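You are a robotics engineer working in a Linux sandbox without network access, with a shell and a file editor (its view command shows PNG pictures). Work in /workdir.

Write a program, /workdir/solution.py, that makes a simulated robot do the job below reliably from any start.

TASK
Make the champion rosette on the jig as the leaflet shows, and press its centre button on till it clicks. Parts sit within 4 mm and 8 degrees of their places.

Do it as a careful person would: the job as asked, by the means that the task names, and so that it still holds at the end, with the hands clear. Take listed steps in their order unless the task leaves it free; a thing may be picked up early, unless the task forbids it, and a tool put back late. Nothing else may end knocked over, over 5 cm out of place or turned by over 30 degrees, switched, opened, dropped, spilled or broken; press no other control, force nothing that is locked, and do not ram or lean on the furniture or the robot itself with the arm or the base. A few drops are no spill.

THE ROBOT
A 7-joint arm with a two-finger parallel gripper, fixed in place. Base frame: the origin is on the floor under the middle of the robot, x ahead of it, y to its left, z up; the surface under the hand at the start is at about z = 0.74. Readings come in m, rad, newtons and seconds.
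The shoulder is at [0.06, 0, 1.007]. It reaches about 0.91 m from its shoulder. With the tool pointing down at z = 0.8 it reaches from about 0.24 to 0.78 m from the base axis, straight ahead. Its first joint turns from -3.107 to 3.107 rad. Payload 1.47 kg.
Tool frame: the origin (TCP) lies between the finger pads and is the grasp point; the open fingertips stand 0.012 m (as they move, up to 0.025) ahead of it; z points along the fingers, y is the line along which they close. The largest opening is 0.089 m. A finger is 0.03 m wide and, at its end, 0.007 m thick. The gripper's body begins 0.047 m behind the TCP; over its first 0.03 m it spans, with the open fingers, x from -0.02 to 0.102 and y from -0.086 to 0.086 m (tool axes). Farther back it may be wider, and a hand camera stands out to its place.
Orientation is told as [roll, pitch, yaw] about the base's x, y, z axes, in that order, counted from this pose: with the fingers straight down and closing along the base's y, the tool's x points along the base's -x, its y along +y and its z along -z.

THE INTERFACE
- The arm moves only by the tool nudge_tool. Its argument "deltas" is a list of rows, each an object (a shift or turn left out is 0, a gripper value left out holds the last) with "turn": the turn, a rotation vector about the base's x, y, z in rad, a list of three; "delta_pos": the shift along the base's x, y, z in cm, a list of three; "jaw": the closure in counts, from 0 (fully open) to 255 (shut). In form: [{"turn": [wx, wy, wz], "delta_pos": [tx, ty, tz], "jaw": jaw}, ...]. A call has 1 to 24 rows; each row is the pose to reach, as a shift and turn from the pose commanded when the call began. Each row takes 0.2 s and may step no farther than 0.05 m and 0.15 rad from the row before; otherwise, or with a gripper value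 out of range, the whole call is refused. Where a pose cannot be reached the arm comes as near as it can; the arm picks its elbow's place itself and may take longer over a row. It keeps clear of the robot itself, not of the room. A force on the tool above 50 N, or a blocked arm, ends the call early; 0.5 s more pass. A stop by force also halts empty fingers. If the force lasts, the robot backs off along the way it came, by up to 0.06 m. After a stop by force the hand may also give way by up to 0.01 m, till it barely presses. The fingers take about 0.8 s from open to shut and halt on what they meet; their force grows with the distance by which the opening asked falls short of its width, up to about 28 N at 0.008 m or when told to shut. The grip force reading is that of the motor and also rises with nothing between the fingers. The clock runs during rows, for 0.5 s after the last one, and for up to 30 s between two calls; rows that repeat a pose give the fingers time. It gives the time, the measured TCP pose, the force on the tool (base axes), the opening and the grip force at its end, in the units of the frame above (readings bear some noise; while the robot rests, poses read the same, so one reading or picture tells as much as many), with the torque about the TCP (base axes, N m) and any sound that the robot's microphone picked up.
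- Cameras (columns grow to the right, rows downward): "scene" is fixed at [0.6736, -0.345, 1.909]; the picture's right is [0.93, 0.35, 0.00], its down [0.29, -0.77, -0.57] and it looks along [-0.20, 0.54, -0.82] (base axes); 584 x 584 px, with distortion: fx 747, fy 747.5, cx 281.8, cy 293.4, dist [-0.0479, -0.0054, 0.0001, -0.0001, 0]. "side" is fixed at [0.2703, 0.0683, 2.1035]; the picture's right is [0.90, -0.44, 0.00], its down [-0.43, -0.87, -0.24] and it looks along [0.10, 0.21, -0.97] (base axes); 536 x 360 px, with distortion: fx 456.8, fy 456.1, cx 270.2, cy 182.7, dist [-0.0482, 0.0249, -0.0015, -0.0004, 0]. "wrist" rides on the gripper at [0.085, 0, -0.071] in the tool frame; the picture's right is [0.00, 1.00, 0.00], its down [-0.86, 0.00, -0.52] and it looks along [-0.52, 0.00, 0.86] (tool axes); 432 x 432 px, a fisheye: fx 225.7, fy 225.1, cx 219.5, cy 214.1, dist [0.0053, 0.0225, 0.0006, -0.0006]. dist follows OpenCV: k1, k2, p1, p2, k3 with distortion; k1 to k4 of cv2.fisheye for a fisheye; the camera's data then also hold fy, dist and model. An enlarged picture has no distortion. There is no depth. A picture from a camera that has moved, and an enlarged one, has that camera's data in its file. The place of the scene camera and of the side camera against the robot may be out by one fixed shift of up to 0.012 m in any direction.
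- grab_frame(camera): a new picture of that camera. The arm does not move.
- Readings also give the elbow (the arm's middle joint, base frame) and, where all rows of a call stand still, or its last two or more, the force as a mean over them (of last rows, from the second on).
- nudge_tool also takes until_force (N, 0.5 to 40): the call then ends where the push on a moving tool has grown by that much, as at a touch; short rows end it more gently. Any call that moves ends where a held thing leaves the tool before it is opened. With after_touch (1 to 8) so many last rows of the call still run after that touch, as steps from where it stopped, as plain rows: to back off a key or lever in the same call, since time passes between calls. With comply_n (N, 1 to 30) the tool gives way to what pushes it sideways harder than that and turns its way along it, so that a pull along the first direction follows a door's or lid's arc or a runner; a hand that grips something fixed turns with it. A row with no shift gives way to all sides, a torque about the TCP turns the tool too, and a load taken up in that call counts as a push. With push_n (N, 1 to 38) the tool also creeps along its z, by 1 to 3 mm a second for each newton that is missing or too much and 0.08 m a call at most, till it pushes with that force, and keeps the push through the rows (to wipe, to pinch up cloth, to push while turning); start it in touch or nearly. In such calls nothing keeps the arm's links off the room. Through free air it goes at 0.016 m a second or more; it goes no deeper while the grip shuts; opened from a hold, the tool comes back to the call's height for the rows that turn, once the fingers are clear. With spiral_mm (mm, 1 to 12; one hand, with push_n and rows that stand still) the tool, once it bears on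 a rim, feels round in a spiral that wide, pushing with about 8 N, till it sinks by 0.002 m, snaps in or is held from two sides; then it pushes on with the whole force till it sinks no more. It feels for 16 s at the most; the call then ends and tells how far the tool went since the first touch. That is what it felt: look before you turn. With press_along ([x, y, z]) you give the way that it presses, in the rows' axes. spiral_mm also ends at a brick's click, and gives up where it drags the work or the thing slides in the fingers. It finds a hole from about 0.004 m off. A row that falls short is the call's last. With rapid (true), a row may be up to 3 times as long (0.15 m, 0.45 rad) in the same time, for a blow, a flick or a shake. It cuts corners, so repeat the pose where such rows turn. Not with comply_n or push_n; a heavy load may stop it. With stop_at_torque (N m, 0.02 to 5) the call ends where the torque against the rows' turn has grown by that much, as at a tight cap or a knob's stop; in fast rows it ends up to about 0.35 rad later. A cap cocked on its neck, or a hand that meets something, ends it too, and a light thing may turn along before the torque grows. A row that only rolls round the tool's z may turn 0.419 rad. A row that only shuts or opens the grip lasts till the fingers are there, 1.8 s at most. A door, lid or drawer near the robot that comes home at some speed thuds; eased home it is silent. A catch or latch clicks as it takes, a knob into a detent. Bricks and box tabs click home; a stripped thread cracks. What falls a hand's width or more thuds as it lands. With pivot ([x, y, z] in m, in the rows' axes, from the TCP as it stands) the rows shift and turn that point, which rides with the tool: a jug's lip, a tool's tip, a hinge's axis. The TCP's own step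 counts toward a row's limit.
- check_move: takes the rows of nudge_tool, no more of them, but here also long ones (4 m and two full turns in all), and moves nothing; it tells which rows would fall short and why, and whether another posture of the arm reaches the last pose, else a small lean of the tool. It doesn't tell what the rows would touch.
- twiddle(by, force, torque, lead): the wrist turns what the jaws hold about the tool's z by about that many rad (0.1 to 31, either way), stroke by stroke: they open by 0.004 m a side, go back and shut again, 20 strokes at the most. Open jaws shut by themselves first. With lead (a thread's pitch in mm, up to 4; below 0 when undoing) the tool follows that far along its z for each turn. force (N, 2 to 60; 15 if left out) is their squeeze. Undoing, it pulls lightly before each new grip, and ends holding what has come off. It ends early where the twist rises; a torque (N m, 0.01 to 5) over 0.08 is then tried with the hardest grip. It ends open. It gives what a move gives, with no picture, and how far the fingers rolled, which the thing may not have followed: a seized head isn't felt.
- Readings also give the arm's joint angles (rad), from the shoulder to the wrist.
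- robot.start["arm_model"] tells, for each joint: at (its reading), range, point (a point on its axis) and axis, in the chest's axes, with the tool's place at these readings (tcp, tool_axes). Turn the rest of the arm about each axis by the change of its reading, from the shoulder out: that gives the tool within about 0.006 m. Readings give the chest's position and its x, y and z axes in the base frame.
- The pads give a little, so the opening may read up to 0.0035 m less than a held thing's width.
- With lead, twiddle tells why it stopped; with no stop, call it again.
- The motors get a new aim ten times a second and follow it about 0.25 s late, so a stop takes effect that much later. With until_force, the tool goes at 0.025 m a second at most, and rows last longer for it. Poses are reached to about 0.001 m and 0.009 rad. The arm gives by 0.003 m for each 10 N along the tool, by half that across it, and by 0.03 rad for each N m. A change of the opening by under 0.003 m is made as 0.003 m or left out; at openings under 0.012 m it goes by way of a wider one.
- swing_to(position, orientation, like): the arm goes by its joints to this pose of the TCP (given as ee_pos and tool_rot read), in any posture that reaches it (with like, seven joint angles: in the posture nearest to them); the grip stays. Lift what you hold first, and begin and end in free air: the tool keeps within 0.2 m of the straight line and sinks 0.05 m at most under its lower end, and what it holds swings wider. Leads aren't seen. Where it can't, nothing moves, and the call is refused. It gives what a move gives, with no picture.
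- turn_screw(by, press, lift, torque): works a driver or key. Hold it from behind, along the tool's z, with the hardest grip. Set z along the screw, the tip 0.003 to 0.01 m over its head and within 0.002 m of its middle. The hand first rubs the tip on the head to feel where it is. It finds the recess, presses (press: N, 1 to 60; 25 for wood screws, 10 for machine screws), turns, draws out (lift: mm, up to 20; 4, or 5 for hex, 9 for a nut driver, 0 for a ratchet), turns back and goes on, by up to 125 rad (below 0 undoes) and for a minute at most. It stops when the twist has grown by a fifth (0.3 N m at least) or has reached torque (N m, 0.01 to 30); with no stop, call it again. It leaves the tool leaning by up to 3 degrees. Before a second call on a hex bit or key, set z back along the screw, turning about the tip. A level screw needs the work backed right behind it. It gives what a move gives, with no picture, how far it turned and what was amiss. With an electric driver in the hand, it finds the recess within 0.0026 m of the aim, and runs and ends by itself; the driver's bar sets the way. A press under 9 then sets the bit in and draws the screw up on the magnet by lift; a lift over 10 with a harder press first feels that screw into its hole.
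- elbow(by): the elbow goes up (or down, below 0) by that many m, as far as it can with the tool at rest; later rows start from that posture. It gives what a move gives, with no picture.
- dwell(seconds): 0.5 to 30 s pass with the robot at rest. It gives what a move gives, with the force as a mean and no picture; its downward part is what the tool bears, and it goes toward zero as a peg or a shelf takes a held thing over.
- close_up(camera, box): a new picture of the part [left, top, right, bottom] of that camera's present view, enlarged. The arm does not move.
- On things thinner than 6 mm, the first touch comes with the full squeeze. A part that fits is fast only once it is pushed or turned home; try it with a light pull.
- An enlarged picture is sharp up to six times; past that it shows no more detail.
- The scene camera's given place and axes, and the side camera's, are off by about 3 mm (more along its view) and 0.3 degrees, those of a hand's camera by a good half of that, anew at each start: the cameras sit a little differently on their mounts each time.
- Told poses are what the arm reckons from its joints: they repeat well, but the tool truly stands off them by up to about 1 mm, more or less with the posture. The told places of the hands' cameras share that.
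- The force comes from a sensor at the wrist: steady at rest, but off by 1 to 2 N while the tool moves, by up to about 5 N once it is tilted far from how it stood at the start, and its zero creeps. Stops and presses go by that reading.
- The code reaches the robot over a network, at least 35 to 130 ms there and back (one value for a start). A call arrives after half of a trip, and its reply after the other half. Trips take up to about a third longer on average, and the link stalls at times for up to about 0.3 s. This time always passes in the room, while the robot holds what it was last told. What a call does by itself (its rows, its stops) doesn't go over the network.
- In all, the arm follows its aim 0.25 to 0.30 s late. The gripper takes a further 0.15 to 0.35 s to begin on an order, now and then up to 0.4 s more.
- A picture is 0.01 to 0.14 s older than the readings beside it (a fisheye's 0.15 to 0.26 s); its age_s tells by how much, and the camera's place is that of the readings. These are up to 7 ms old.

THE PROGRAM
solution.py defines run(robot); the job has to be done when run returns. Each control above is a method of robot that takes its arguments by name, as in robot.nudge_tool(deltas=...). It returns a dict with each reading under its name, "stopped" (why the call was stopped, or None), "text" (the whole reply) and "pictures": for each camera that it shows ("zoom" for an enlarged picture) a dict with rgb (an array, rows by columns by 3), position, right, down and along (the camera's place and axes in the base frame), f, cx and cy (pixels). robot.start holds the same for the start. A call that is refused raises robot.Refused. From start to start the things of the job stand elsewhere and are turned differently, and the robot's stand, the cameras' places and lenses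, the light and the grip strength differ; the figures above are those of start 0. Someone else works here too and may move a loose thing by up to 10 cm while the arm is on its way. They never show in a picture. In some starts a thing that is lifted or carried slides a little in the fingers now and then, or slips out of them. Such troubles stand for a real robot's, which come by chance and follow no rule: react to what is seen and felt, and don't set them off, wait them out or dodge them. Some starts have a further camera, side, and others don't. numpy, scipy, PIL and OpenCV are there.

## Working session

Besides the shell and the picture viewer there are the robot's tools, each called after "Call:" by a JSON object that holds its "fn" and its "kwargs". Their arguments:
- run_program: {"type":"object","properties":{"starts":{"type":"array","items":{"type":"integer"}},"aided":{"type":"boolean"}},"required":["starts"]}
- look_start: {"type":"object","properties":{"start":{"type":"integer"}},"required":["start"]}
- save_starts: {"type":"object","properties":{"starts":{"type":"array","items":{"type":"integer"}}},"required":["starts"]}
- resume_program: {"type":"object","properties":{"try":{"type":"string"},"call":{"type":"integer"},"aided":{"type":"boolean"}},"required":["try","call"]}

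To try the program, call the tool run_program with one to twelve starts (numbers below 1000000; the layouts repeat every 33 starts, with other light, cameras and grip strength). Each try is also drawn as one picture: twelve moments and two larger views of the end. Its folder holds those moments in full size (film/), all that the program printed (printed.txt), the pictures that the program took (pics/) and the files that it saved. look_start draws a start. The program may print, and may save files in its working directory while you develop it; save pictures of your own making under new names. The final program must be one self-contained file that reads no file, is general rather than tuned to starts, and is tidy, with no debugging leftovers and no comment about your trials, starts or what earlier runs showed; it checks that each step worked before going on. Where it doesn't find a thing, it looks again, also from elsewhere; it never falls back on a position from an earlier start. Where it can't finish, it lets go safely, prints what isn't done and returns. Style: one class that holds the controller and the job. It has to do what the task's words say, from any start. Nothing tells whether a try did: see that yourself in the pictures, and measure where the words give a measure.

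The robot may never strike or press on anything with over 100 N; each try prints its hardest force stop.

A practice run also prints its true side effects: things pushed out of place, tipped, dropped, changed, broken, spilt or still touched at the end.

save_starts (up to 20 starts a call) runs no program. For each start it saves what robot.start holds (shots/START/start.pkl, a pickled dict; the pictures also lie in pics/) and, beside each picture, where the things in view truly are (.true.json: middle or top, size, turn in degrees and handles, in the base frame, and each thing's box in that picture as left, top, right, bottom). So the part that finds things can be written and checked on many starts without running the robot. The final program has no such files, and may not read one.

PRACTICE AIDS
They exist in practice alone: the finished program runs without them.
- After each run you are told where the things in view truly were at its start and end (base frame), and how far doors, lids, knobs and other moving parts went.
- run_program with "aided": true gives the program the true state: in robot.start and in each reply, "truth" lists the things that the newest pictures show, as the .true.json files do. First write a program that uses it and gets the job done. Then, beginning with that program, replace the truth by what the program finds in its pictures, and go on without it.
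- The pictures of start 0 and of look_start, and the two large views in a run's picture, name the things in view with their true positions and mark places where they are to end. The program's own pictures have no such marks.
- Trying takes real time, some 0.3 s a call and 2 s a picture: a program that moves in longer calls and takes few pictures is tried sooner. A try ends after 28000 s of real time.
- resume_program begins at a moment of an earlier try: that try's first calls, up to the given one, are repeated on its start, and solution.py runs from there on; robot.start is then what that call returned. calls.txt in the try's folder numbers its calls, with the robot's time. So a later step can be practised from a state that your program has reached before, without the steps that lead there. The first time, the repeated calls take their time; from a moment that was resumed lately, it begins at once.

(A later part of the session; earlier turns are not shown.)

```bash
cd /workdir && ls && cat build.sh && wc -l src/*.py
```

```text
build.sh
my
pics
runs
shots
solution.py
src
start0
#!/bin/bash
# build.sh dev|final
cd /workdir
if [ "$1" = final ]; then cat src/[1-5]_*.py | grep -v '#DEV$' > solution.py; else cat src/[1-5]_*.py > solution.py; fi
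python3 -c "import ast;ast.parse(open('solution.py').read())" && wc -l solution.py
  157 src/1_head.py
  230 src/2_vision.py
  143 src/3_fit.py
  172 src/4_move.py
  562 src/5_job.py
 1264 total
```

```bash
cd /workdir && cat src/1_head.py src/2_*.py
```

```text
"""Makes the champion rosette on its jig, in the order of the leaflet.

Lengths are in metres and angles in radians, in the base frame. A pose is a 4 x 4 matrix.
A part's origin lies in its underside, on the axis that goes over the post; its x axis points
to what is the top of the finished rosette. The jig's origin is the middle of its printed ring.
"""
import cv2
import numpy as np
from scipy.ndimage import gaussian_filter1d
from scipy.optimize import least_squares
from scipy.spatial.transform import Rotation

UP = np.array([0.0, 0.0, 1.0])
TABLE_Z = 0.74

# The robot: reach, fingertip lead at each opening, and balls (x, y, z, radius) round the hand.
SHOULDER = np.array([0.06, 0.0, 1.007])
ARM_REACH, WRIST_OFFSET, HAND_LENGTH = 0.64, 0.076, 0.247
TOOL_DOWN = np.diag([-1.0, 1.0, -1.0])
FULL_GAP = 0.089
TIP_LEAD = ((0.0, 0.015, 0.030, 0.044, 0.061, 0.089), (0.0248, 0.0255, 0.0251, 0.024, 0.0213, 0.01))
FINGER_HALF_WIDTH, FINGER_THICKNESS = 0.015, 0.007
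HAND_BALLS = np.array([[0, 0.03, 0, 0.02], [0, -0.03, 0, 0.02], [0, 0.055, -0.06, 0.032],
                       [0, -0.055, -0.06, 0.032], [0.088, 0, -0.075, 0.032], [0.05, 0, -0.11, 0.03],
                       [0, 0, -0.11, 0.06], [0, 0, -0.18, 0.05], [0, 0, -0.25, 0.065]])
WRIST_TURN_LIMIT = 2.7
LOOK_HEIGHT = 0.05
CARRY_HEIGHT = 0.04
SPARE_GAP = 0.01
PAD_GIVE = 0.0002
ARM_GIVE, ARM_STRAY = 0.00033, 0.00022

# The jig.
JIG_HEIGHT = 0.016
JIG_MIDDLE, JIG_HALF = np.array([-0.06, 0.0]), np.array([0.135, 0.1])
RING_RADIUS, RING_OUTER_RADIUS = 0.0321, 0.0328
FAN_ANGLE = np.radians(20)
FREE_SPOT = (-0.07, 0.076, 0.0)
# Views of the ring for calibration: the hand's turn, lean, distance back and height.
RING_VIEWS = ((0, 0, 0.07, 0.055), (0, 0, 0, 0.045), (1.5, 0, 0, 0.05), (0, 0.5, 0, 0.05),
              (-1.5, 0, 0, 0.05), (0, 0, 0, 0.085), (0, 0, 0.13, 0.12))

# The parts, in the order of the leaflet. width is what the fingers span, squeeze how much closer
# they are asked to shut, tips their height over the part's underside. Counted from the jig's top,
# the underside meets what it goes onto at entry and comes to rest at seat.
STREAMER = dict(kind="streamer", radius=0.015, top=0.0015, width=0.03, squeeze=0.006, tips=-0.007,
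                entry=0.027)
FRILL = dict(kind="frill", squeeze=0.006, tips=0.0055)
PARTS = {
    "backing disc": dict(kind="disc", tint="white", radius=0.03, top=0.003, width=0.008,
                         squeeze=0.004, tips=0.007, entry=0.0, seat=-0.003),
    "red streamer": dict(STREAMER, tint="red", seat=0.0, turn=-FAN_ANGLE),
    "yellow streamer": dict(STREAMER, tint="yellow", seat=0.0015, turn=FAN_ANGLE),
    "blue streamer": dict(STREAMER, tint="blue", seat=0.003, turn=0.0),
    "blue frill": dict(FRILL, tint="blue", radius=0.06, top=0.0185, width=0.016, entry=0.027,
                       seat=0.0045),
    "red frill": dict(FRILL, tint="red", radius=0.048, top=0.015, width=0.024, entry=0.023,
                      seat=0.0075),
    "yellow frill": dict(FRILL, tint="yellow", radius=0.036, top=0.0115, width=0.032, entry=0.023,
                         seat=0.0107),
    "centre button": dict(kind="button", tint="white", radius=0.021, top=0.0135, width=0.042,
                          squeeze=0.004, tips=0.0035, entry=0.0235, seat=0.0175, turn=0.0),
}
STREAMER_MIDDLE, STREAMER_TAIL = 0.07, 0.125
# How far ahead of its middle a streamer is gripped, attempt by attempt.
STREAMER_GRIPS = (0.0, 0.0, 0.0, 0.028, -0.028, 0.0, 0.05, 0.0, 0.028, 0.0)
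REST_HEIGHT = 0.012
HOLE_RADIUS, EYELET_RADIUS = 0.0045, 0.007
HUB_WALL = 0.0035
FRILL_THICKNESS = 0.0035
BUTTON_RING_RADIUS = 0.0171
HORSE_MM = ((4.6, 10.1), (9.3, 4.6), (8.5, 3.4), (6.3, 5), (4.1, -0.6), (3.9, -2.3), (6.1, -5.3),
            (5.4, -9.6), (4.5, -9.5), (5, -5.9), (2.4, -3.1), (1.8, -10.1), (0.8, -10.1),
            (0.8, -2.6), (-4.1, -2), (-4.6, -5), (-3.6, -10.1), (-4.8, -10.1), (-6.3, -5.4),
            (-6.4, -2.6), (-8, -5.5), (-8.3, -10.1), (-9.4, -10.1), (-9.1, -5), (-8.1, -1.1),
            (-9.6, -3), (-10.5, -2), (-8.4, 2), (-6.3, 3.4), (1, 3.4))

# How far a fit may move a part: shifts along, and turns about, the part's x, y and z.
LYING_FLAT = (0.01, 0.01, 0.0002, 0.001, 0.001, 0.2)
ANY_HEIGHT = (0.01, 0.01, 0.01, 0.001, 0.001, 0.2)
ANY_WAY = (0.01, 0.01, 0.01, 0.2, 0.2, 0.2)

# What counts as seen, and as being in its place.
LEAST_MATCH, LEAST_SHARE, GOOD_SHARE = 0.35, 0.7, 0.88
PLACE_SLACK, TILT_SLACK, TAIL_SLACK = 0.003, np.radians(4.5), np.radians(3)
ATTEMPTS = len(STREAMER_GRIPS)
# Where a part is tried, nearest first, till it goes on: along and across the hand.
FEEL_ROUND = sorted(((0.0007 * (i + j % 2 / 2), 0.0006 * j, 0.0) for i in range(-3, 4)
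                     for j in range(-3, 4)), key=lambda p: np.hypot(p[0], 1.2 * p[1]))[:27]
PRESS_FORCES = (5, 10, 15, 20, 24, 28, 32, 35, 38, 38)

# The leaflet, a leaning card that the hand has to keep off, and a sketch of its print.
LEAFLET_SIZE = (0.42, 0.297)
LEAFLET_LEAN = np.radians(27)
LEAFLET_DEPTH = 0.193
LEAFLET_PRINT = (
    " ..............:....        ",
    " ..:.::.....:.::....        ",
    ".  .   :    ..:  .....    :.",
    "  :++::          .     .  . ",
    "  ++++: ...     :+:.   :+:. ",
    " :++++ .::..:. .+::.  .+::  ",
    " :+++: .:::::: ::::   :::.  ",
    "   .:  .....:.. ...    ..   ",
    "..    +:    .+.    :::    :.",
    "   .:                       ",
    "  .+#:.  .+:   .:+:  ....   ",
    "  ::::  .+##...:+++:..:++:..",
    " .:::. .::+::.::+++::::+:+:.",
    "   ..  .:::.. ::::::...::...",
    "      ::.     .....:...     ",
    "     .+##+.        +##:     ",
    "     +##++         +##:     ",
    "    :+##+.         +##:     ",
    "    .:+++          +##:     ",
    "......... ............. ... ",
)


class RosetteMaker:
    """Finds the parts, moves the arm and builds the rosette."""

    def __init__(self, robot):
        self.robot = robot
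        self.placed = {}
        self.clicked = False
        self.held = self.hold = self.source = None
        self.note(robot.start)
        self.aim = self.tool
        views = {name: self.view_of(picture) for name, picture in robot.start["pictures"].items()}
        self.gain = {name: self.wood_gain(view) for name, view in views.items()}
        self.camera_shift = {name: np.zeros(3) for name in views}
        self.fixed_cameras = [name for name in ("scene", "side") if name in views]
        self.wrist_view = views["wrist"]
        self.mount = np.linalg.inv(self.tool) @ self.wrist_view["camera"]
        self.mount_error = np.eye(4)
        self.table_z = TABLE_Z
        self.jig = None
        self.leaflet = None
        self.views = []  #DEV
        self.truth = {}  #DEV

    def log(self, *a):  #DEV
        with np.printoptions(suppress=True, precision=2, linewidth=200):  #DEV
            print(f"[{self.reply.get('t')}]", *[round(float(x), 3) if isinstance(x, (float, np.floating)) else x for x in a], file=open("log.txt", "a"))  #DEV
  #DEV
    def dump(self):  #DEV
        import pickle  #DEV
        pickle.dump(self.views, open("views.pkl", "wb"))  #DEV
        state = {k: v for k, v in self.__dict__.items() if k not in ("robot", "views", "reply")}  #DEV
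        state.update(size=len(self.wrist_view["rgb"]), wrist_view=dict(self.wrist_view, rgb=None))  #DEV
        pickle.dump(state, open("state.pkl", "wb"))  #DEV
  #DEV
    def six(self, a, b):  #DEV
        d = np.linalg.inv(a) @ b  #DEV
        return np.r_[d[:3, 3] * 1e3, np.degrees(Rotation.from_matrix(d[:3, :3]).as_rotvec())]  #DEV
  #DEV
    # ------------------------------------------------------------------ geometry

    @staticmethod
    def pose(position, heading=0.0):
        """A level pose whose x axis points along heading."""
        out = np.eye(4)
        out[:3, :3] = Rotation.from_rotvec(heading * UP).as_matrix()
        out[:3, 3] = position
        return out

    @staticmethod
    def apply(pose, points):
        return np.asarray(points, float) @ pose[:3, :3].T + pose[:3, 3]

    @staticmethod
    def shifted(pose, shift, turn=(0.0, 0.0, 0.0)):
        """The pose moved by shift and turned about its own origin."""
        out = pose.copy()
        out[:3, :3] = Rotation.from_rotvec(turn).as_matrix() @ pose[:3, :3]
        out[:3, 3] += shift
        return out

    @staticmethod
    def heading(pose):
        return np.arctan2(pose[1, 0], pose[0, 0])

    @staticmethod
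    def wrap(angle):
        return (angle + np.pi) % (2 * np.pi) - np.pi

    @staticmethod
    def outward(angle):
        return np.stack([np.cos(angle), np.sin(angle), np.zeros_like(angle)], -1)

    def circle(self, count):
        return self.outward(np.linspace(0, 2 * np.pi, count, endpoint=False))

    # ------------------------------------------------------------------ pictures

    @staticmethod
    def view_of(picture):
        """A picture with its camera's pose as a matrix."""
        camera = np.eye(4)
        axes = np.column_stack([picture["right"], picture["down"], picture["along"]])
        camera[:3, :3] = Rotation.from_matrix(axes).as_matrix()
        camera[:3, 3] = picture["position"]
        return dict(picture, camera=camera, rgb=np.asarray(picture["rgb"], np.float32))

    def project(self, view, points):
        """The pixels at which the view shows the points."""
        x, y, z = np.moveaxis(self.apply(np.linalg.inv(view["camera"]), points), -1, 0)
        k = view.get("dist")
        if view.get("model") == "fisheye":
            off = np.hypot(x, y) + 1e-12
            angle = np.arctan2(off, z)
            scale = angle * np.polyval([*k[3::-1], 1], angle ** 2) / off
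            x, y = x * scale, y * scale
        else:
            z = np.maximum(z, 1e-4)
            x, y = x / z, y / z
            if k is not None:
                scale = np.polyval([k[4], k[1], k[0], 1], np.minimum(x * x + y * y, 2.0))
                x, y = x * scale, y * scale
        return np.stack([view["f"] * x + view["cx"], view.get("fy", view["f"]) * y + view["cy"]], -1)

    def colours(self, view, points):
        """The colours at a grid of points; black where the view doesn't show them."""
        pixels = np.clip(self.project(view, points), -9, 9999).astype(np.float32)
        return cv2.remap(view["rgb"], pixels[..., 0], pixels[..., 1], cv2.INTER_LINEAR)

    @staticmethod
    def grid(centre, z, half, step):
        ticks = np.arange(-round(half / step), round(half / step) + 1) * step
        x, y = np.meshgrid(centre[0] + ticks, centre[1] + ticks)
        return np.stack([x, y, np.full_like(x, z)], -1)

    def wood_gain(self, view):
        """Channel gains that take the cast out of a view, judged by the table's wood."""
        seen = self.colours(view, self.grid(SHOULDER, TABLE_Z, 0.9, 0.008)).reshape(-1, 3) + 1
        r, g, b = seen.T
        wood = (g > 0.6 * r) & (g < 0.92 * r) & (b > 0.42 * g) & (b < 0.78 * g) & (r > 70)
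        if wood.sum() < 100:
            return np.ones(3, np.float32)
        return np.float32([180, 135, 80] / np.median(seen[wood], 0))

    @staticmethod
    def tints(colours):
        """How far, from 0 to 1, each colour is red, blue, yellow, white or any strong colour."""
        def ramp(value, low, high):
            return np.clip((value - low) / (high - low), 0, 1)

        r, g, b = np.moveaxis(colours + 6, -1, 0)
        lit = ramp(colours.max(-1), 35, 60)
        out = dict(red=ramp(g / r, 0.62, 0.52) * ramp(b / g, 0.55, 0.68) * lit,
                   blue=ramp(b / r, 1.15, 1.4) * lit,
                   yellow=ramp(b / g, 0.56, 0.44) * ramp(g / r, 0.58, 0.66) * lit,
                   white=ramp(b / r, 0.62, 0.72) * ramp(b / r, 1.25, 1.1) * ramp(g, 135, 170))
        out["coloured"] = np.maximum(ramp(b / r, 0.72, 0.62) * lit, out["blue"])
        return out

    # ------------------------------------------------------------------ rough search

    @staticmethod
    def mean_over(image, mask):
        return cv2.filter2D(np.float32(image), -1, np.float32(mask / mask.sum()),
                            borderType=cv2.BORDER_CONSTANT)

    def fan_lines(self):
        """Points on the streamer outlines that are printed on the jig, and their normals."""
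        points, normals = [], []
        for angle in (-FAN_ANGLE, 0.0, FAN_ANGLE):
            along, across = self.outward(angle), self.outward(angle + np.pi / 2)
            for side in (-0.017, 0.017):
                for distance in np.linspace(0.108, 0.16, 12):
                    points.append(side * across - distance * along)
                    normals.append(across)
            for side in np.linspace(-0.012, 0.012, 6):
                points.append(side * across - 0.165 * along)
                normals.append(along)
        return np.array(points), np.array(normals)

    def spot_jig(self, view, centre=SHOULDER, half=0.85):
        """The best match for the jig's ring and outlines, as (score, pose)."""
        step = 0.0015
        grid = self.grid(centre, TABLE_Z + JIG_HEIGHT, half, step)
        colours = self.colours(view, grid)
        ground = cv2.morphologyEx(colours, cv2.MORPH_CLOSE, np.ones((7, 7)))
        pale_wood = (ground[..., 2] < 0.8 * ground[..., 0]) & (ground[..., 2] > 70)
        ink = np.minimum((1 - colours[..., 1] / (ground[..., 1] + 1)) / 0.15, 1) * pale_wood
        radius = np.linalg.norm(self.grid((0, 0), 0, 0.046, step), axis=-1)
        off = np.abs(radius - RING_RADIUS)
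        ring = self.mean_over(ink, off < 0.001) - self.mean_over(
            np.maximum(ink, ~pale_wood), (off > 0.007) & (radius < 0.046))
        ink = cv2.GaussianBlur(np.float32(ink), (0, 0), 0.8)
        lines = self.fan_lines()[0]
        found = []
        for _ in range(3):
            at = np.unravel_index(ring.argmax(), ring.shape)
            poses = [self.pose(grid[at], angle) for angle in np.radians(np.arange(0, 360, 0.5))]
            cells = np.float32([(self.apply(p, lines) - grid[0, 0]) / step for p in poses])
            fan = cv2.remap(ink, cells[..., 0], cells[..., 1], cv2.INTER_LINEAR).mean(1)
            found.append((min(ring[at], 2 * (fan.max() - np.median(fan))), poses[fan.argmax()]))
            ring[np.linalg.norm(grid - grid[at], axis=-1) < 0.02] = -1
        return max(found, key=lambda match: match[0])

    def spot_leaflet(self, view):
        """The best match for the leaflet, as (score, pose of the middle of its lower edge)."""
        sketch = np.float32([[-" .:+#".index(c) for c in row] for row in LEAFLET_PRINT])
        sketch = cv2.resize(sketch, None, fx=2, fy=2)
        across, up = np.meshgrid(np.arange(0.55, -0.55, -LEAFLET_SIZE[0] / sketch.shape[1]),
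                                 np.linspace(LEAFLET_SIZE[1] - 0.004, 0.004, sketch.shape[0]))
        face = np.stack([up * np.sin(LEAFLET_LEAN), across, up * np.cos(LEAFLET_LEAN)], -1)
        blur = 0.004 * view["f"] / np.linalg.norm(view["camera"][:3, 3] - self.jig[:3, 3])
        soft = dict(view, rgb=cv2.GaussianBlur(view["rgb"].min(-1), (0, 0), blur))
        best = (-1.0, None)
        for angle in self.heading(self.jig) + np.radians(np.arange(-45, 46, 2.5)):
            for distance in np.arange(0.04, 0.4, 0.008):
                foot = self.pose(self.jig[:3, 3] + distance * self.outward(angle) - JIG_HEIGHT * UP,
                                 angle)
                seen = self.colours(soft, self.apply(foot, face))
                shown = seen > 8
                if shown.mean() < 0.2:
                    continue
                seen[~shown] = seen[shown].mean()
                match = cv2.matchTemplate(seen, sketch, cv2.TM_CCOEFF_NORMED)[0]
                if match.max() > best[0]:
                    middle = across[0, match.argmax():][:sketch.shape[1]].mean()
                    best = (match.max(), foot @ self.pose((0, middle, 0)))
        return best

    def spot_part(self, view, name, centre, half):
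        """The best match for a part within half of centre, as (score, pose)."""
        part = PARTS[name]
        kind, radius = part["kind"], part["radius"]
        z = self.table_z + (REST_HEIGHT if kind == "streamer" else 0.0)
        step = 0.0025 if half > 0.2 else 0.0015
        span = 0.1 if kind == "streamer" else radius + 0.02
        grid = self.grid(centre, z + (0.003 if kind == "frill" else part["top"]), half + span, step)
        tints = self.tints(self.colours(view, grid))
        own = tints[part["tint"]]
        unlike_table = own + 0.5 * np.maximum(1 - tints["coloured"] - own, 0)
        barred = 9.0 * (np.linalg.norm(grid[..., :2] - centre[:2], axis=-1) > half)
        local = self.grid((0, 0), 0, span, step)
        if kind == "streamer":
            return self.spot_streamer(view, part, grid, local, own, unlike_table, barred)
        r = np.linalg.norm(local, axis=-1)
        score = -self.mean_over(unlike_table, (r > radius + 0.005) & (r < radius + 0.014)) - barred
        if kind == "frill":
            hub = part["width"] / 2
            score += self.mean_over(own, (r > hub + 0.005) & (r < radius - 0.002))
            score -= 0.5 * np.clip(1 - 5 * self.mean_over(tints["white"], r < hub + 0.004), 0, 1)
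        elif kind == "disc":
            score += self.mean_over(own, (r > 0.015) & (r < radius - 0.001))
        else:
            score += self.mean_over(own, (r > 0.012) & (r < 0.019))
            score -= np.abs(self.mean_over(own, r < 0.009) - 0.35) * 0.6
            score -= np.maximum(self.mean_over(tints["yellow"] + tints["red"] + tints["blue"],
                                               (r > 0.023) & (r < 0.034)) - 0.2, 0)
        at = np.unravel_index(score.argmax(), score.shape)
        return score[at], self.pose((*grid[at][:2], z))

    def spot_streamer(self, view, part, grid, local, own, unlike_table, barred):
        """Finds the strip, then tells its round end from its forked one."""
        best = (-np.inf, None, None)
        for angle in np.radians(np.arange(0, 180, 4)):
            x = np.abs(local @ self.outward(angle))
            y = np.abs(local @ self.outward(angle + np.pi / 2))
            rim = (x < 0.096) & (y < 0.025) & ((x > 0.088) | (y > 0.017))
            score = (self.mean_over(own, (x < 0.084) & (y < 0.014))
                     - 0.7 * self.mean_over(unlike_table, rim) - barred)
            if score.max() > best[0]:
                best = (score.max(), grid[np.unravel_index(score.argmax(), score.shape)], angle)
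        score, middle, angle = best
        strip = self.apply(np.linalg.inv(self.pose(middle, angle)), grid)
        weight = own * (np.abs(strip[..., 0]) < 0.1) * (np.abs(strip[..., 1]) < 0.022) + 1e-9
        middle = np.average(grid, (0, 1), np.repeat(weight[..., None], 3, -1))
        spread = np.cov(grid[..., :2].reshape(-1, 2).T, aweights=weight.ravel())
        angle = 0.5 * np.arctan2(2 * spread[0, 1], spread[0, 0] - spread[1, 1])
        x, y = np.meshgrid(np.arange(-0.18, 0.035, 0.001), np.arange(-0.014, 0.0145, 0.001))
        r = np.hypot(x, y)
        shape = np.float32((r > 0.006) & np.where(x > 0, r < 0.015, x > -0.148 - 0.8 * np.abs(y)))
        ends = []
        for heading in (angle, angle + np.pi):
            pose = self.pose(middle + 0.072 * self.outward(heading) - part["top"] * UP, heading)
            points = self.apply(pose, np.stack([x, y, np.full_like(x, part["top"])], -1))
            seen = np.float32(self.tints(self.colours(view, points))[part["tint"]])
            misfit = cv2.matchTemplate(seen, shape[:, 15:-15], cv2.TM_SQDIFF)[0]
            ends.append((misfit.min(), pose @ self.pose((0.001 * (misfit.argmin() - 15), 0, 0))))
        return score, min(ends, key=lambda end: end[0])[1]
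```

```bash
cd /workdir && cat src/3_*.py src/4_*.py
```

```text
    # ------------------------------------------------------------------ fine measuring

    @staticmethod
    def shade(colours, tint):
        """A value that is high on the given tint and low on what lies beside it."""
        r, g, b = np.moveaxis(colours, -1, 0)
        return dict(red=r - g, yellow=g - b, blue=b - r, white=colours.min(-1), ink=-g, line=g)[tint]

    def round_edge(self, radius, z, tint, inward=False, **more):
        normals = self.circle(72)
        return dict(points=radius * normals + z * UP, normals=-normals if inward else normals,
                    tint=tint, **more)

    def edges_of(self, name, seated=False, held=False):
        """A part's edges. wall is the height of a side of the same tint; rough is in mm."""
        part = PARTS[name]
        kind, top, tint, radius = part["kind"], part["top"], part["tint"], part["radius"]
        if kind == "disc":
            return [self.round_edge(radius - 0.0002, top - 0.001, tint, wall=np.nan if seated else 0.001)]
        if kind == "button":
            return [self.round_edge(BUTTON_RING_RADIUS, top, "line")]
        if kind == "frill":
            hub = part["width"] / 2
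            edges = [self.round_edge(hub - 0.0001, top - 0.0004, "white", wall=np.nan),
                     self.round_edge(radius - 0.0001, FRILL_THICKNESS / 2, tint, rough=1.0)]
            if not seated:
                edges.append(self.round_edge(hub - HUB_WALL, top, "white", inward=True))
            return edges
        end = self.outward(np.linspace(-np.pi / 2, np.pi / 2, 20))
        side = np.repeat([[0.0, 1, 0], [0, -1, 0]], 36, 0)
        along = np.tile(np.linspace(-0.15, -0.005, 36), 2)[:, None] * [1, 0, 0]
        normals = np.vstack([end, side])
        points = radius * normals + np.vstack([0 * end, along]) + top * UP
        edges = [dict(points=points, normals=normals, tint=tint, wall=top)]
        if not seated:
            # Brass doesn't stand out against yellow: there only the eyelet's hole shows.
            hole = tint == "yellow"
            edges.append(self.round_edge(HOLE_RADIUS if hole else EYELET_RADIUS, top, "yellow", hole))
        narrowing = min((self.gap + PAD_GIVE) / part["width"], 1) if held else 1
        return [dict(edge, points=edge["points"] * [1, narrowing, 1]) for edge in edges]

    def in_sight(self, view, points):
        """Which points lie in the wrist camera's picture, with no part of the hand before them."""
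        pixels = self.project(view, points)
        inside = ((pixels > 3) & (pixels < np.array(view["rgb"].shape[1::-1]) - 4)).all(-1)
        share = np.linspace(0, 1, 60)[:, None, None]
        ray = points + share * (view["camera"][:3, 3] - points)
        x, y, z = np.moveaxis(self.apply(np.linalg.inv(view["tool"]), ray), -1, 0)
        above_tip = np.interp(view["gap"], *TIP_LEAD) + 0.001 - z
        behind_pad = np.abs(y) - view["gap"] / 2 + 0.001
        finger = ((np.abs(x) < FINGER_HALF_WIDTH + 0.002) & (above_tip > 0) & (behind_pad > 0)
                  & (behind_pad < 0.01 + 0.5 * above_tip))
        body = (np.abs(x) < 0.04) & (z < -0.045)
        return inside & ~(finger | body).any(0)

    def edge_response(self, view, pose, edge, offsets, blur):
        """How strongly the edge shows at each offset along its normals, where it is in sight."""
        points, normals = edge["points"].copy(), edge["normals"]
        to_camera = self.apply(np.linalg.inv(pose), view["camera"][:3, 3]) - points
        points[(to_camera * normals).sum(1) > 0, 2] -= edge.get("wall", 0.0)
        shown = np.isfinite(points[:, 2])
        shown[shown] = self.in_sight(view, self.apply(pose, points[shown]))
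        points, normals = points[shown], normals[shown]
        if not shown.any():
            return points, normals, np.zeros((0, len(offsets)))
        probes = self.apply(pose, points[:, None] + offsets[:, None] * normals[:, None])
        order, width = 2 if edge["tint"] == "line" else 1, blur / (offsets[1] - offsets[0])
        slope = gaussian_filter1d(self.shade(self.colours(view, probes), edge["tint"]), width,
                                  order=order, mode="nearest", truncate=6)
        return points, normals, slope * (-width) ** order

    def centre_on(self, view, pose, edges, reach):
        """The pose, slid in its own plane to where its edges show best."""
        offsets = np.arange(-1.5 * reach, 1.5 * reach, 0.0001)
        slides = self.grid((0, 0), 0, reach, 0.0003).reshape(-1, 3)
        votes = np.zeros(len(slides))
        for edge in edges:
            _, normals, response = self.edge_response(view, pose, edge, offsets, 0.0006)
            cells = np.searchsorted(offsets, normals @ slides.T).clip(0, len(offsets) - 1)
            votes += np.take_along_axis(response.clip(0, 25), cells, 1).sum(0)
        return pose @ self.pose(slides[votes.argmax()])

    def trace(self, view, pose, edges, reach):
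        """Finds the edges near where the pose has them, as rays in the camera's frame."""
        marks = []
        for index, edge in enumerate(edges):
            rough = edge.get("rough", 0.15) / 1000
            offsets = np.arange(-1, 1, 0.01) * (reach + rough + 0.001)
            points, normals, response = self.edge_response(view, pose, edge, offsets,
                                                           0.0002 + rough / 2 + reach / 20)
            response[:, np.abs(offsets) > reach + rough] = 0
            seen = self.apply(pose, points + offsets[response.argmax(1), None] * normals)
            marks.append(dict(points=points, normals=normals, clear=response.max(1) > 4,
                              rays=self.apply(np.linalg.inv(view["camera"]), seen),
                              rough=np.full(len(points), rough), edge=np.full(len(points), index)))
        return {key: np.concatenate([m[key] for m in marks]) for key in marks[0]}

    @staticmethod
    def misfit(camera, pose, marks):
        """How far each traced edge point lies off the part's edge, in units of its roughness."""
        local = np.linalg.inv(pose) @ camera
        rays = marks["rays"] @ local[:3, :3].T
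        hits = local[:3, 3] + rays * ((marks["points"][:, 2] - local[2, 3]) / rays[:, 2])[:, None]
        return ((hits - marks["points"]) * marks["normals"]).sum(1) / marks["rough"]

    def fit(self, view, guess, edges, freedom=LYING_FLAT, reach=0.008):
        """The pose that lays the edges on the picture, and the share of them that agrees."""
        start = self.centre_on(view, guess, edges, reach)
        is_round = all(np.allclose(np.cross(e["points"], e["normals"])[:, 2], 0) for e in edges)
        freedom = np.multiply(freedom, [1, 1, 1, 1, 1, not is_round])

        def moved(change):
            return start @ self.shifted(np.eye(4), *np.split(change[:6] * freedom, 2))

        def misfits(change, marks):
            # Blur and exposure make each edge look a little wider or narrower than it is.
            return self.misfit(view["camera"], moved(change), marks) - 0.5 * change[6 + marks["edge"]]

        def cost(change, marks, slack):
            off = misfits(change, marks)[marks["clear"]] / slack
            return np.concatenate([0.6 * slack * np.sign(off) * np.sqrt(np.log1p(off ** 2)), change])

        change = np.zeros(6 + len(edges))
        for span, slack in ((0.004, 6), (0.002, 3), (0.001, 1.5), (0.0006, 1)):
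            marks = self.trace(view, moved(change), edges, min(span, reach))
            if marks["clear"].sum() < 15:
                return guess, 0.0
            change = least_squares(cost, change, args=(marks, slack), max_nfev=30).x
        return moved(change), np.mean(marks["clear"] & (np.abs(misfits(change, marks)) < 2.5))

    def upright(self, view, pose):
        """The button's pose turned so that x is up for its horse, and how well the horse matches."""
        shape = np.zeros((300, 300), np.float32)
        cv2.fillPoly(shape, [np.int32(np.round(np.array(HORSE_MM) * 10 + 150))], 1)
        points = np.linspace(0.002, 0.014, 25)[:, None, None] * self.circle(360)
        cells = np.float32(points * 1e4)
        horse = cv2.remap(shape, 150 - cells[..., 1], 150 + cells[..., 0], cv2.INTER_LINEAR)
        face = self.apply(pose, points + PARTS["centre button"]["top"] * UP)
        dark = -self.shade(self.colours(view, face), "white")
        horse, dark = [(a - a.mean()) / (a.std() + 1e-6) for a in (horse, dark)]
        match = np.array([np.mean(np.roll(horse, turn, 1) * dark) for turn in range(360)])
        return pose @ self.pose((0, 0, 0), np.radians(match.argmax())), match.max()

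    # ------------------------------------------------------------------ cameras

    def corrected(self, camera, picture):
        view = self.view_of(picture)
        view["rgb"] = view["rgb"] * self.gain[camera]
        view["camera"] = self.shifted(view["camera"], self.camera_shift[camera])
        if camera == "wrist":
            view.update(camera=view["camera"] @ self.mount_error, gap=self.gap,
                        tool=view["camera"] @ np.linalg.inv(self.mount))
        self.views.append(dict(view, rgb=picture["rgb"], gain=self.gain[camera], t=self.reply.get("t")))  #DEV
        return view

    def look(self, camera):
        return self.corrected(camera, self.robot.grab_frame(camera=camera)["pictures"][camera])

    def close_up(self, points):
        """An enlarged wrist picture that takes in the points."""
        pixels = self.project(dict(self.wrist_view, camera=self.tool @ self.mount), points)
        size = self.wrist_view["rgb"].shape[0]
        pixels = pixels.clip(0.07 * size, 0.93 * size)
        half = max(np.ptp(pixels, axis=0).max() / 2, size / 12)
        middle = np.clip((pixels.min(0) + pixels.max(0)) / 2, half, size - half)
        box = [int(round(edge)) for edge in (*(middle - half), *(middle + half))]
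        reply = self.robot.close_up(camera="wrist", box=box)
        self.truth.update({t["name"]: {k: t[k] for k in ("centre", "yaw", "tilt", "foot_top_z") if k in t} for t in reply.get("truth") or []})  #DEV
        return self.corrected("wrist", reply["pictures"]["zoom"])

    def close_up_of(self, name, pose, margin):
        part = PARTS[name]
        points = (part["radius"] + margin) * self.circle(16) + part["top"] * UP
        if part["kind"] == "streamer":
            points = np.vstack([points, points - [0.1, 0, 0]])
        return self.close_up(self.apply(pose, points))

    # ------------------------------------------------------------------ moving

    def note(self, reply):
        """Takes over the readings of a reply."""
        self.reply = reply
        self.tool = self.pose(reply["ee_pos"])
        self.tool[:3, :3] = Rotation.from_euler("xyz", reply["tool_rot"]).as_matrix() @ TOOL_DOWN
        self.gap = reply["finger_gap"]
        if "yellow frill" in self.placed:
            self.clicked |= any(sound in str(reply.get("heard")) for sound in ("snap", "click"))
        extra = {k: v for k, v in reply.items() if not k.startswith("stopped ") and v is not None and k not in ('text', 't', 'ee_pos', 'tool_rot', 'wrist_force', 'moment', 'finger_gap', 'grasp_force', 'joint angles', 'elbow', "joints allow a turn about the tool's z of", 'chest position', 'chest axes', 'truth', 'pictures', 'mean force', 'arm_model') and "changed by as much" not in str(v)}  #DEV
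        if extra: self.log("EXTRA", extra)  #DEV

    def hand(self, position, heading, lean=0.0):
        """A tool pose with the camera toward heading and the fingers leaning out that way."""
        out = self.pose(position, heading)
        out[:3, :3] = out[:3, :3] @ Rotation.from_euler("xy", [np.pi, -lean]).as_matrix()
        return out

    @staticmethod
    def bearing(pose):
        return np.arctan2(pose[1, 3] - SHOULDER[1], pose[0, 3] - SHOULDER[0])

    def wrist_turn(self, tool):
        return self.wrap(self.heading(tool) - self.bearing(tool))

    @staticmethod
    def reach_to_spare(tool):
        flange = tool[:3, 3] - HAND_LENGTH * tool[:3, 2] - SHOULDER
        along = flange @ tool[:3, 2]
        return ARM_REACH - np.hypot(along, np.sqrt(flange @ flange - along ** 2) - WRIST_OFFSET)

    def leaflet_clearance(self, tool, balls=HAND_BALLS):
        """The least distance between the leaflet's wedge and balls that ride with the tool."""
        x, y, z = self.apply(np.linalg.inv(self.leaflet) @ tool, balls[:, :3]).T
        ridge = LEAFLET_SIZE[1] * np.array([np.sin(LEAFLET_LEAN), np.cos(LEAFLET_LEAN)])
        back = np.arctan2(LEAFLET_DEPTH - ridge[0], ridge[1])
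        off = np.max([z * np.sin(LEAFLET_LEAN) - x * np.cos(LEAFLET_LEAN), z - ridge[1],
                      z * np.sin(back) + (x - LEAFLET_DEPTH) * np.cos(back), 0 * z], 0)
        return np.min(np.hypot(off, np.maximum(np.abs(y) - LEAFLET_SIZE[0] / 2, 0)) - balls[:, 3])

    def off_jig(self, points):
        """How far points lie outside the jig's footprint; below zero inside it."""
        local = self.apply(np.linalg.inv(self.jig), points)[..., :2]
        return (np.abs(local - JIG_MIDDLE) - JIG_HALF).max(-1)

    def follow(self, poses, gap=None, **options):
        """Runs through the poses, one a row. False if the robot stopped before the last."""
        for first in range(0, len(poses), 24):
            rows = [dict(delta_pos=(100 * (pose[:3, 3] - self.aim[:3, 3])).tolist(),
                         turn=self.turn_between(self.aim, pose).tolist())
                    for pose in poses[first:first + 24]]
            if gap is not None:
                rows[0]["jaw"] = int(round(255 * (1 - np.clip(gap / FULL_GAP, 0, 1))))
            self.note(self.robot.nudge_tool(deltas=rows, **options))
            self.aim = poses[first:first + 24][-1]
            short = np.linalg.norm((self.tool - self.aim)[:3, 3])
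            if self.reply["stopped"] or short > 0.002 or "push_n" in options:
                self.aim = self.tool
            if self.reply["stopped"] or short > 0.006:
                return False
        return True

    @staticmethod
    def turn_between(start, end):
        return Rotation.from_matrix(end[:3, :3] @ start[:3, :3].T).as_rotvec()

    def move(self, goal, step=0.02, rest=1, **options):
        """Goes straight to the goal, in rows of at most step, and rests there for some rows."""
        shift, turn = (goal - self.aim)[:3, 3], self.turn_between(self.aim, goal)
        count = int(max(np.linalg.norm(shift) / step, np.linalg.norm(turn) / 0.12)) + 1
        poses = [self.shifted(self.aim, shift * k / count, turn * k / count)
                 for k in range(1, count + 1)]
        return self.follow(poses + [goal] * rest, **options)

    def set_gap(self, gap):
        self.follow([self.aim] * 3, gap)

    def arc(self, start, goal, tuck):
        """Poses from start to goal round the shoulder, drawn in by tuck on the way."""
        ends = np.array([[np.linalg.norm(p[:2, 3] - SHOULDER[:2]), self.bearing(p), p[2, 3],
                          self.wrist_turn(p)] for p in (start, goal)])
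        leans = [self.shifted(p, -p[:3, 3], -self.heading(p) * UP) for p in (start, goal)]
        lean_change = self.turn_between(*leans)

        def at(share):
            radius, bearing, z, turn = ends[0] + share * (ends[1] - ends[0])
            radius -= min(tuck * np.sin(np.pi * share), max(radius - 0.33, 0))
            place = SHOULDER * [1, 1, 0] + radius * self.outward(bearing) + z * UP
            return self.pose(place, bearing + turn) @ self.shifted(leans[0], 0, share * lean_change)

        for count in range(2, 200, 2):
            poses = [at(share) for share in np.linspace(0, 1, count + 1)]
            if all(np.linalg.norm((b - a)[:3, 3]) < 0.035
                   and np.linalg.norm(self.turn_between(a, b)) < 0.14
                   for a, b in zip(poses, poses[1:])):
                break
        return poses[1:]

    def travel(self, goal, gap=None, balls=HAND_BALLS):
        """Goes to a goal above the work, within reach and clear of the leaflet."""
        def room(pose):
            return min(self.leaflet_clearance(pose, balls), self.reach_to_spare(pose) + 0.03, 0.025)

        wanted = min(room(self.aim), room(goal)) - 0.003
        ways = []
        for tuck in (0.0, 0.04, 0.08, 0.14, 0.22, 0.35):
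            way = self.arc(self.aim, goal, tuck)
            ways.append((min(map(room, way)), way))
            if ways[-1][0] >= wanted:
                break
        least, way = max(ways, key=lambda option: option[0])
        if tuck: self.log("tuck", tuck, least, wanted)  #DEV
        if least < min(wanted, 0.0):
            raise RuntimeError("there is no free way past the leaflet")
        if not self.follow(way + [goal], gap):
            raise RuntimeError(self.reply["stopped"] or "the arm fell short")

    def rise_to(self, z, step=0.02):
        """Goes straight up to z. A stop, as when a load comes off the fingers, doesn't end it."""
        for _ in range(3):
            if self.aim[2, 3] < z - 0.002:
                self.move(self.shifted(self.aim, (z - self.aim[2, 3]) * UP), step)

    def swing(self, goal):
        """Goes to the goal by the joints, into a posture with the elbow up. True if it did."""
        angles = Rotation.from_matrix(goal[:3, :3] @ TOOL_DOWN).as_euler("xyz")
        like = [float(self.bearing(goal)), 0.0, 0.0, 2.0, 0.0, 1.2, float(-self.wrist_turn(goal))]
        try:
            self.note(self.robot.swing_to(position=goal[:3, 3].tolist(),
                                          orientation=angles.tolist(), like=like))
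        except self.robot.Refused:
            self.log("swing refused")  #DEV
            return self.follow(self.arc(self.aim, goal, 0.0) + [goal])
        self.aim = self.tool if self.reply["stopped"] else goal
        self.log("swing", np.array(self.reply["joint angles"]))  #DEV
        return not self.reply["stopped"]
```

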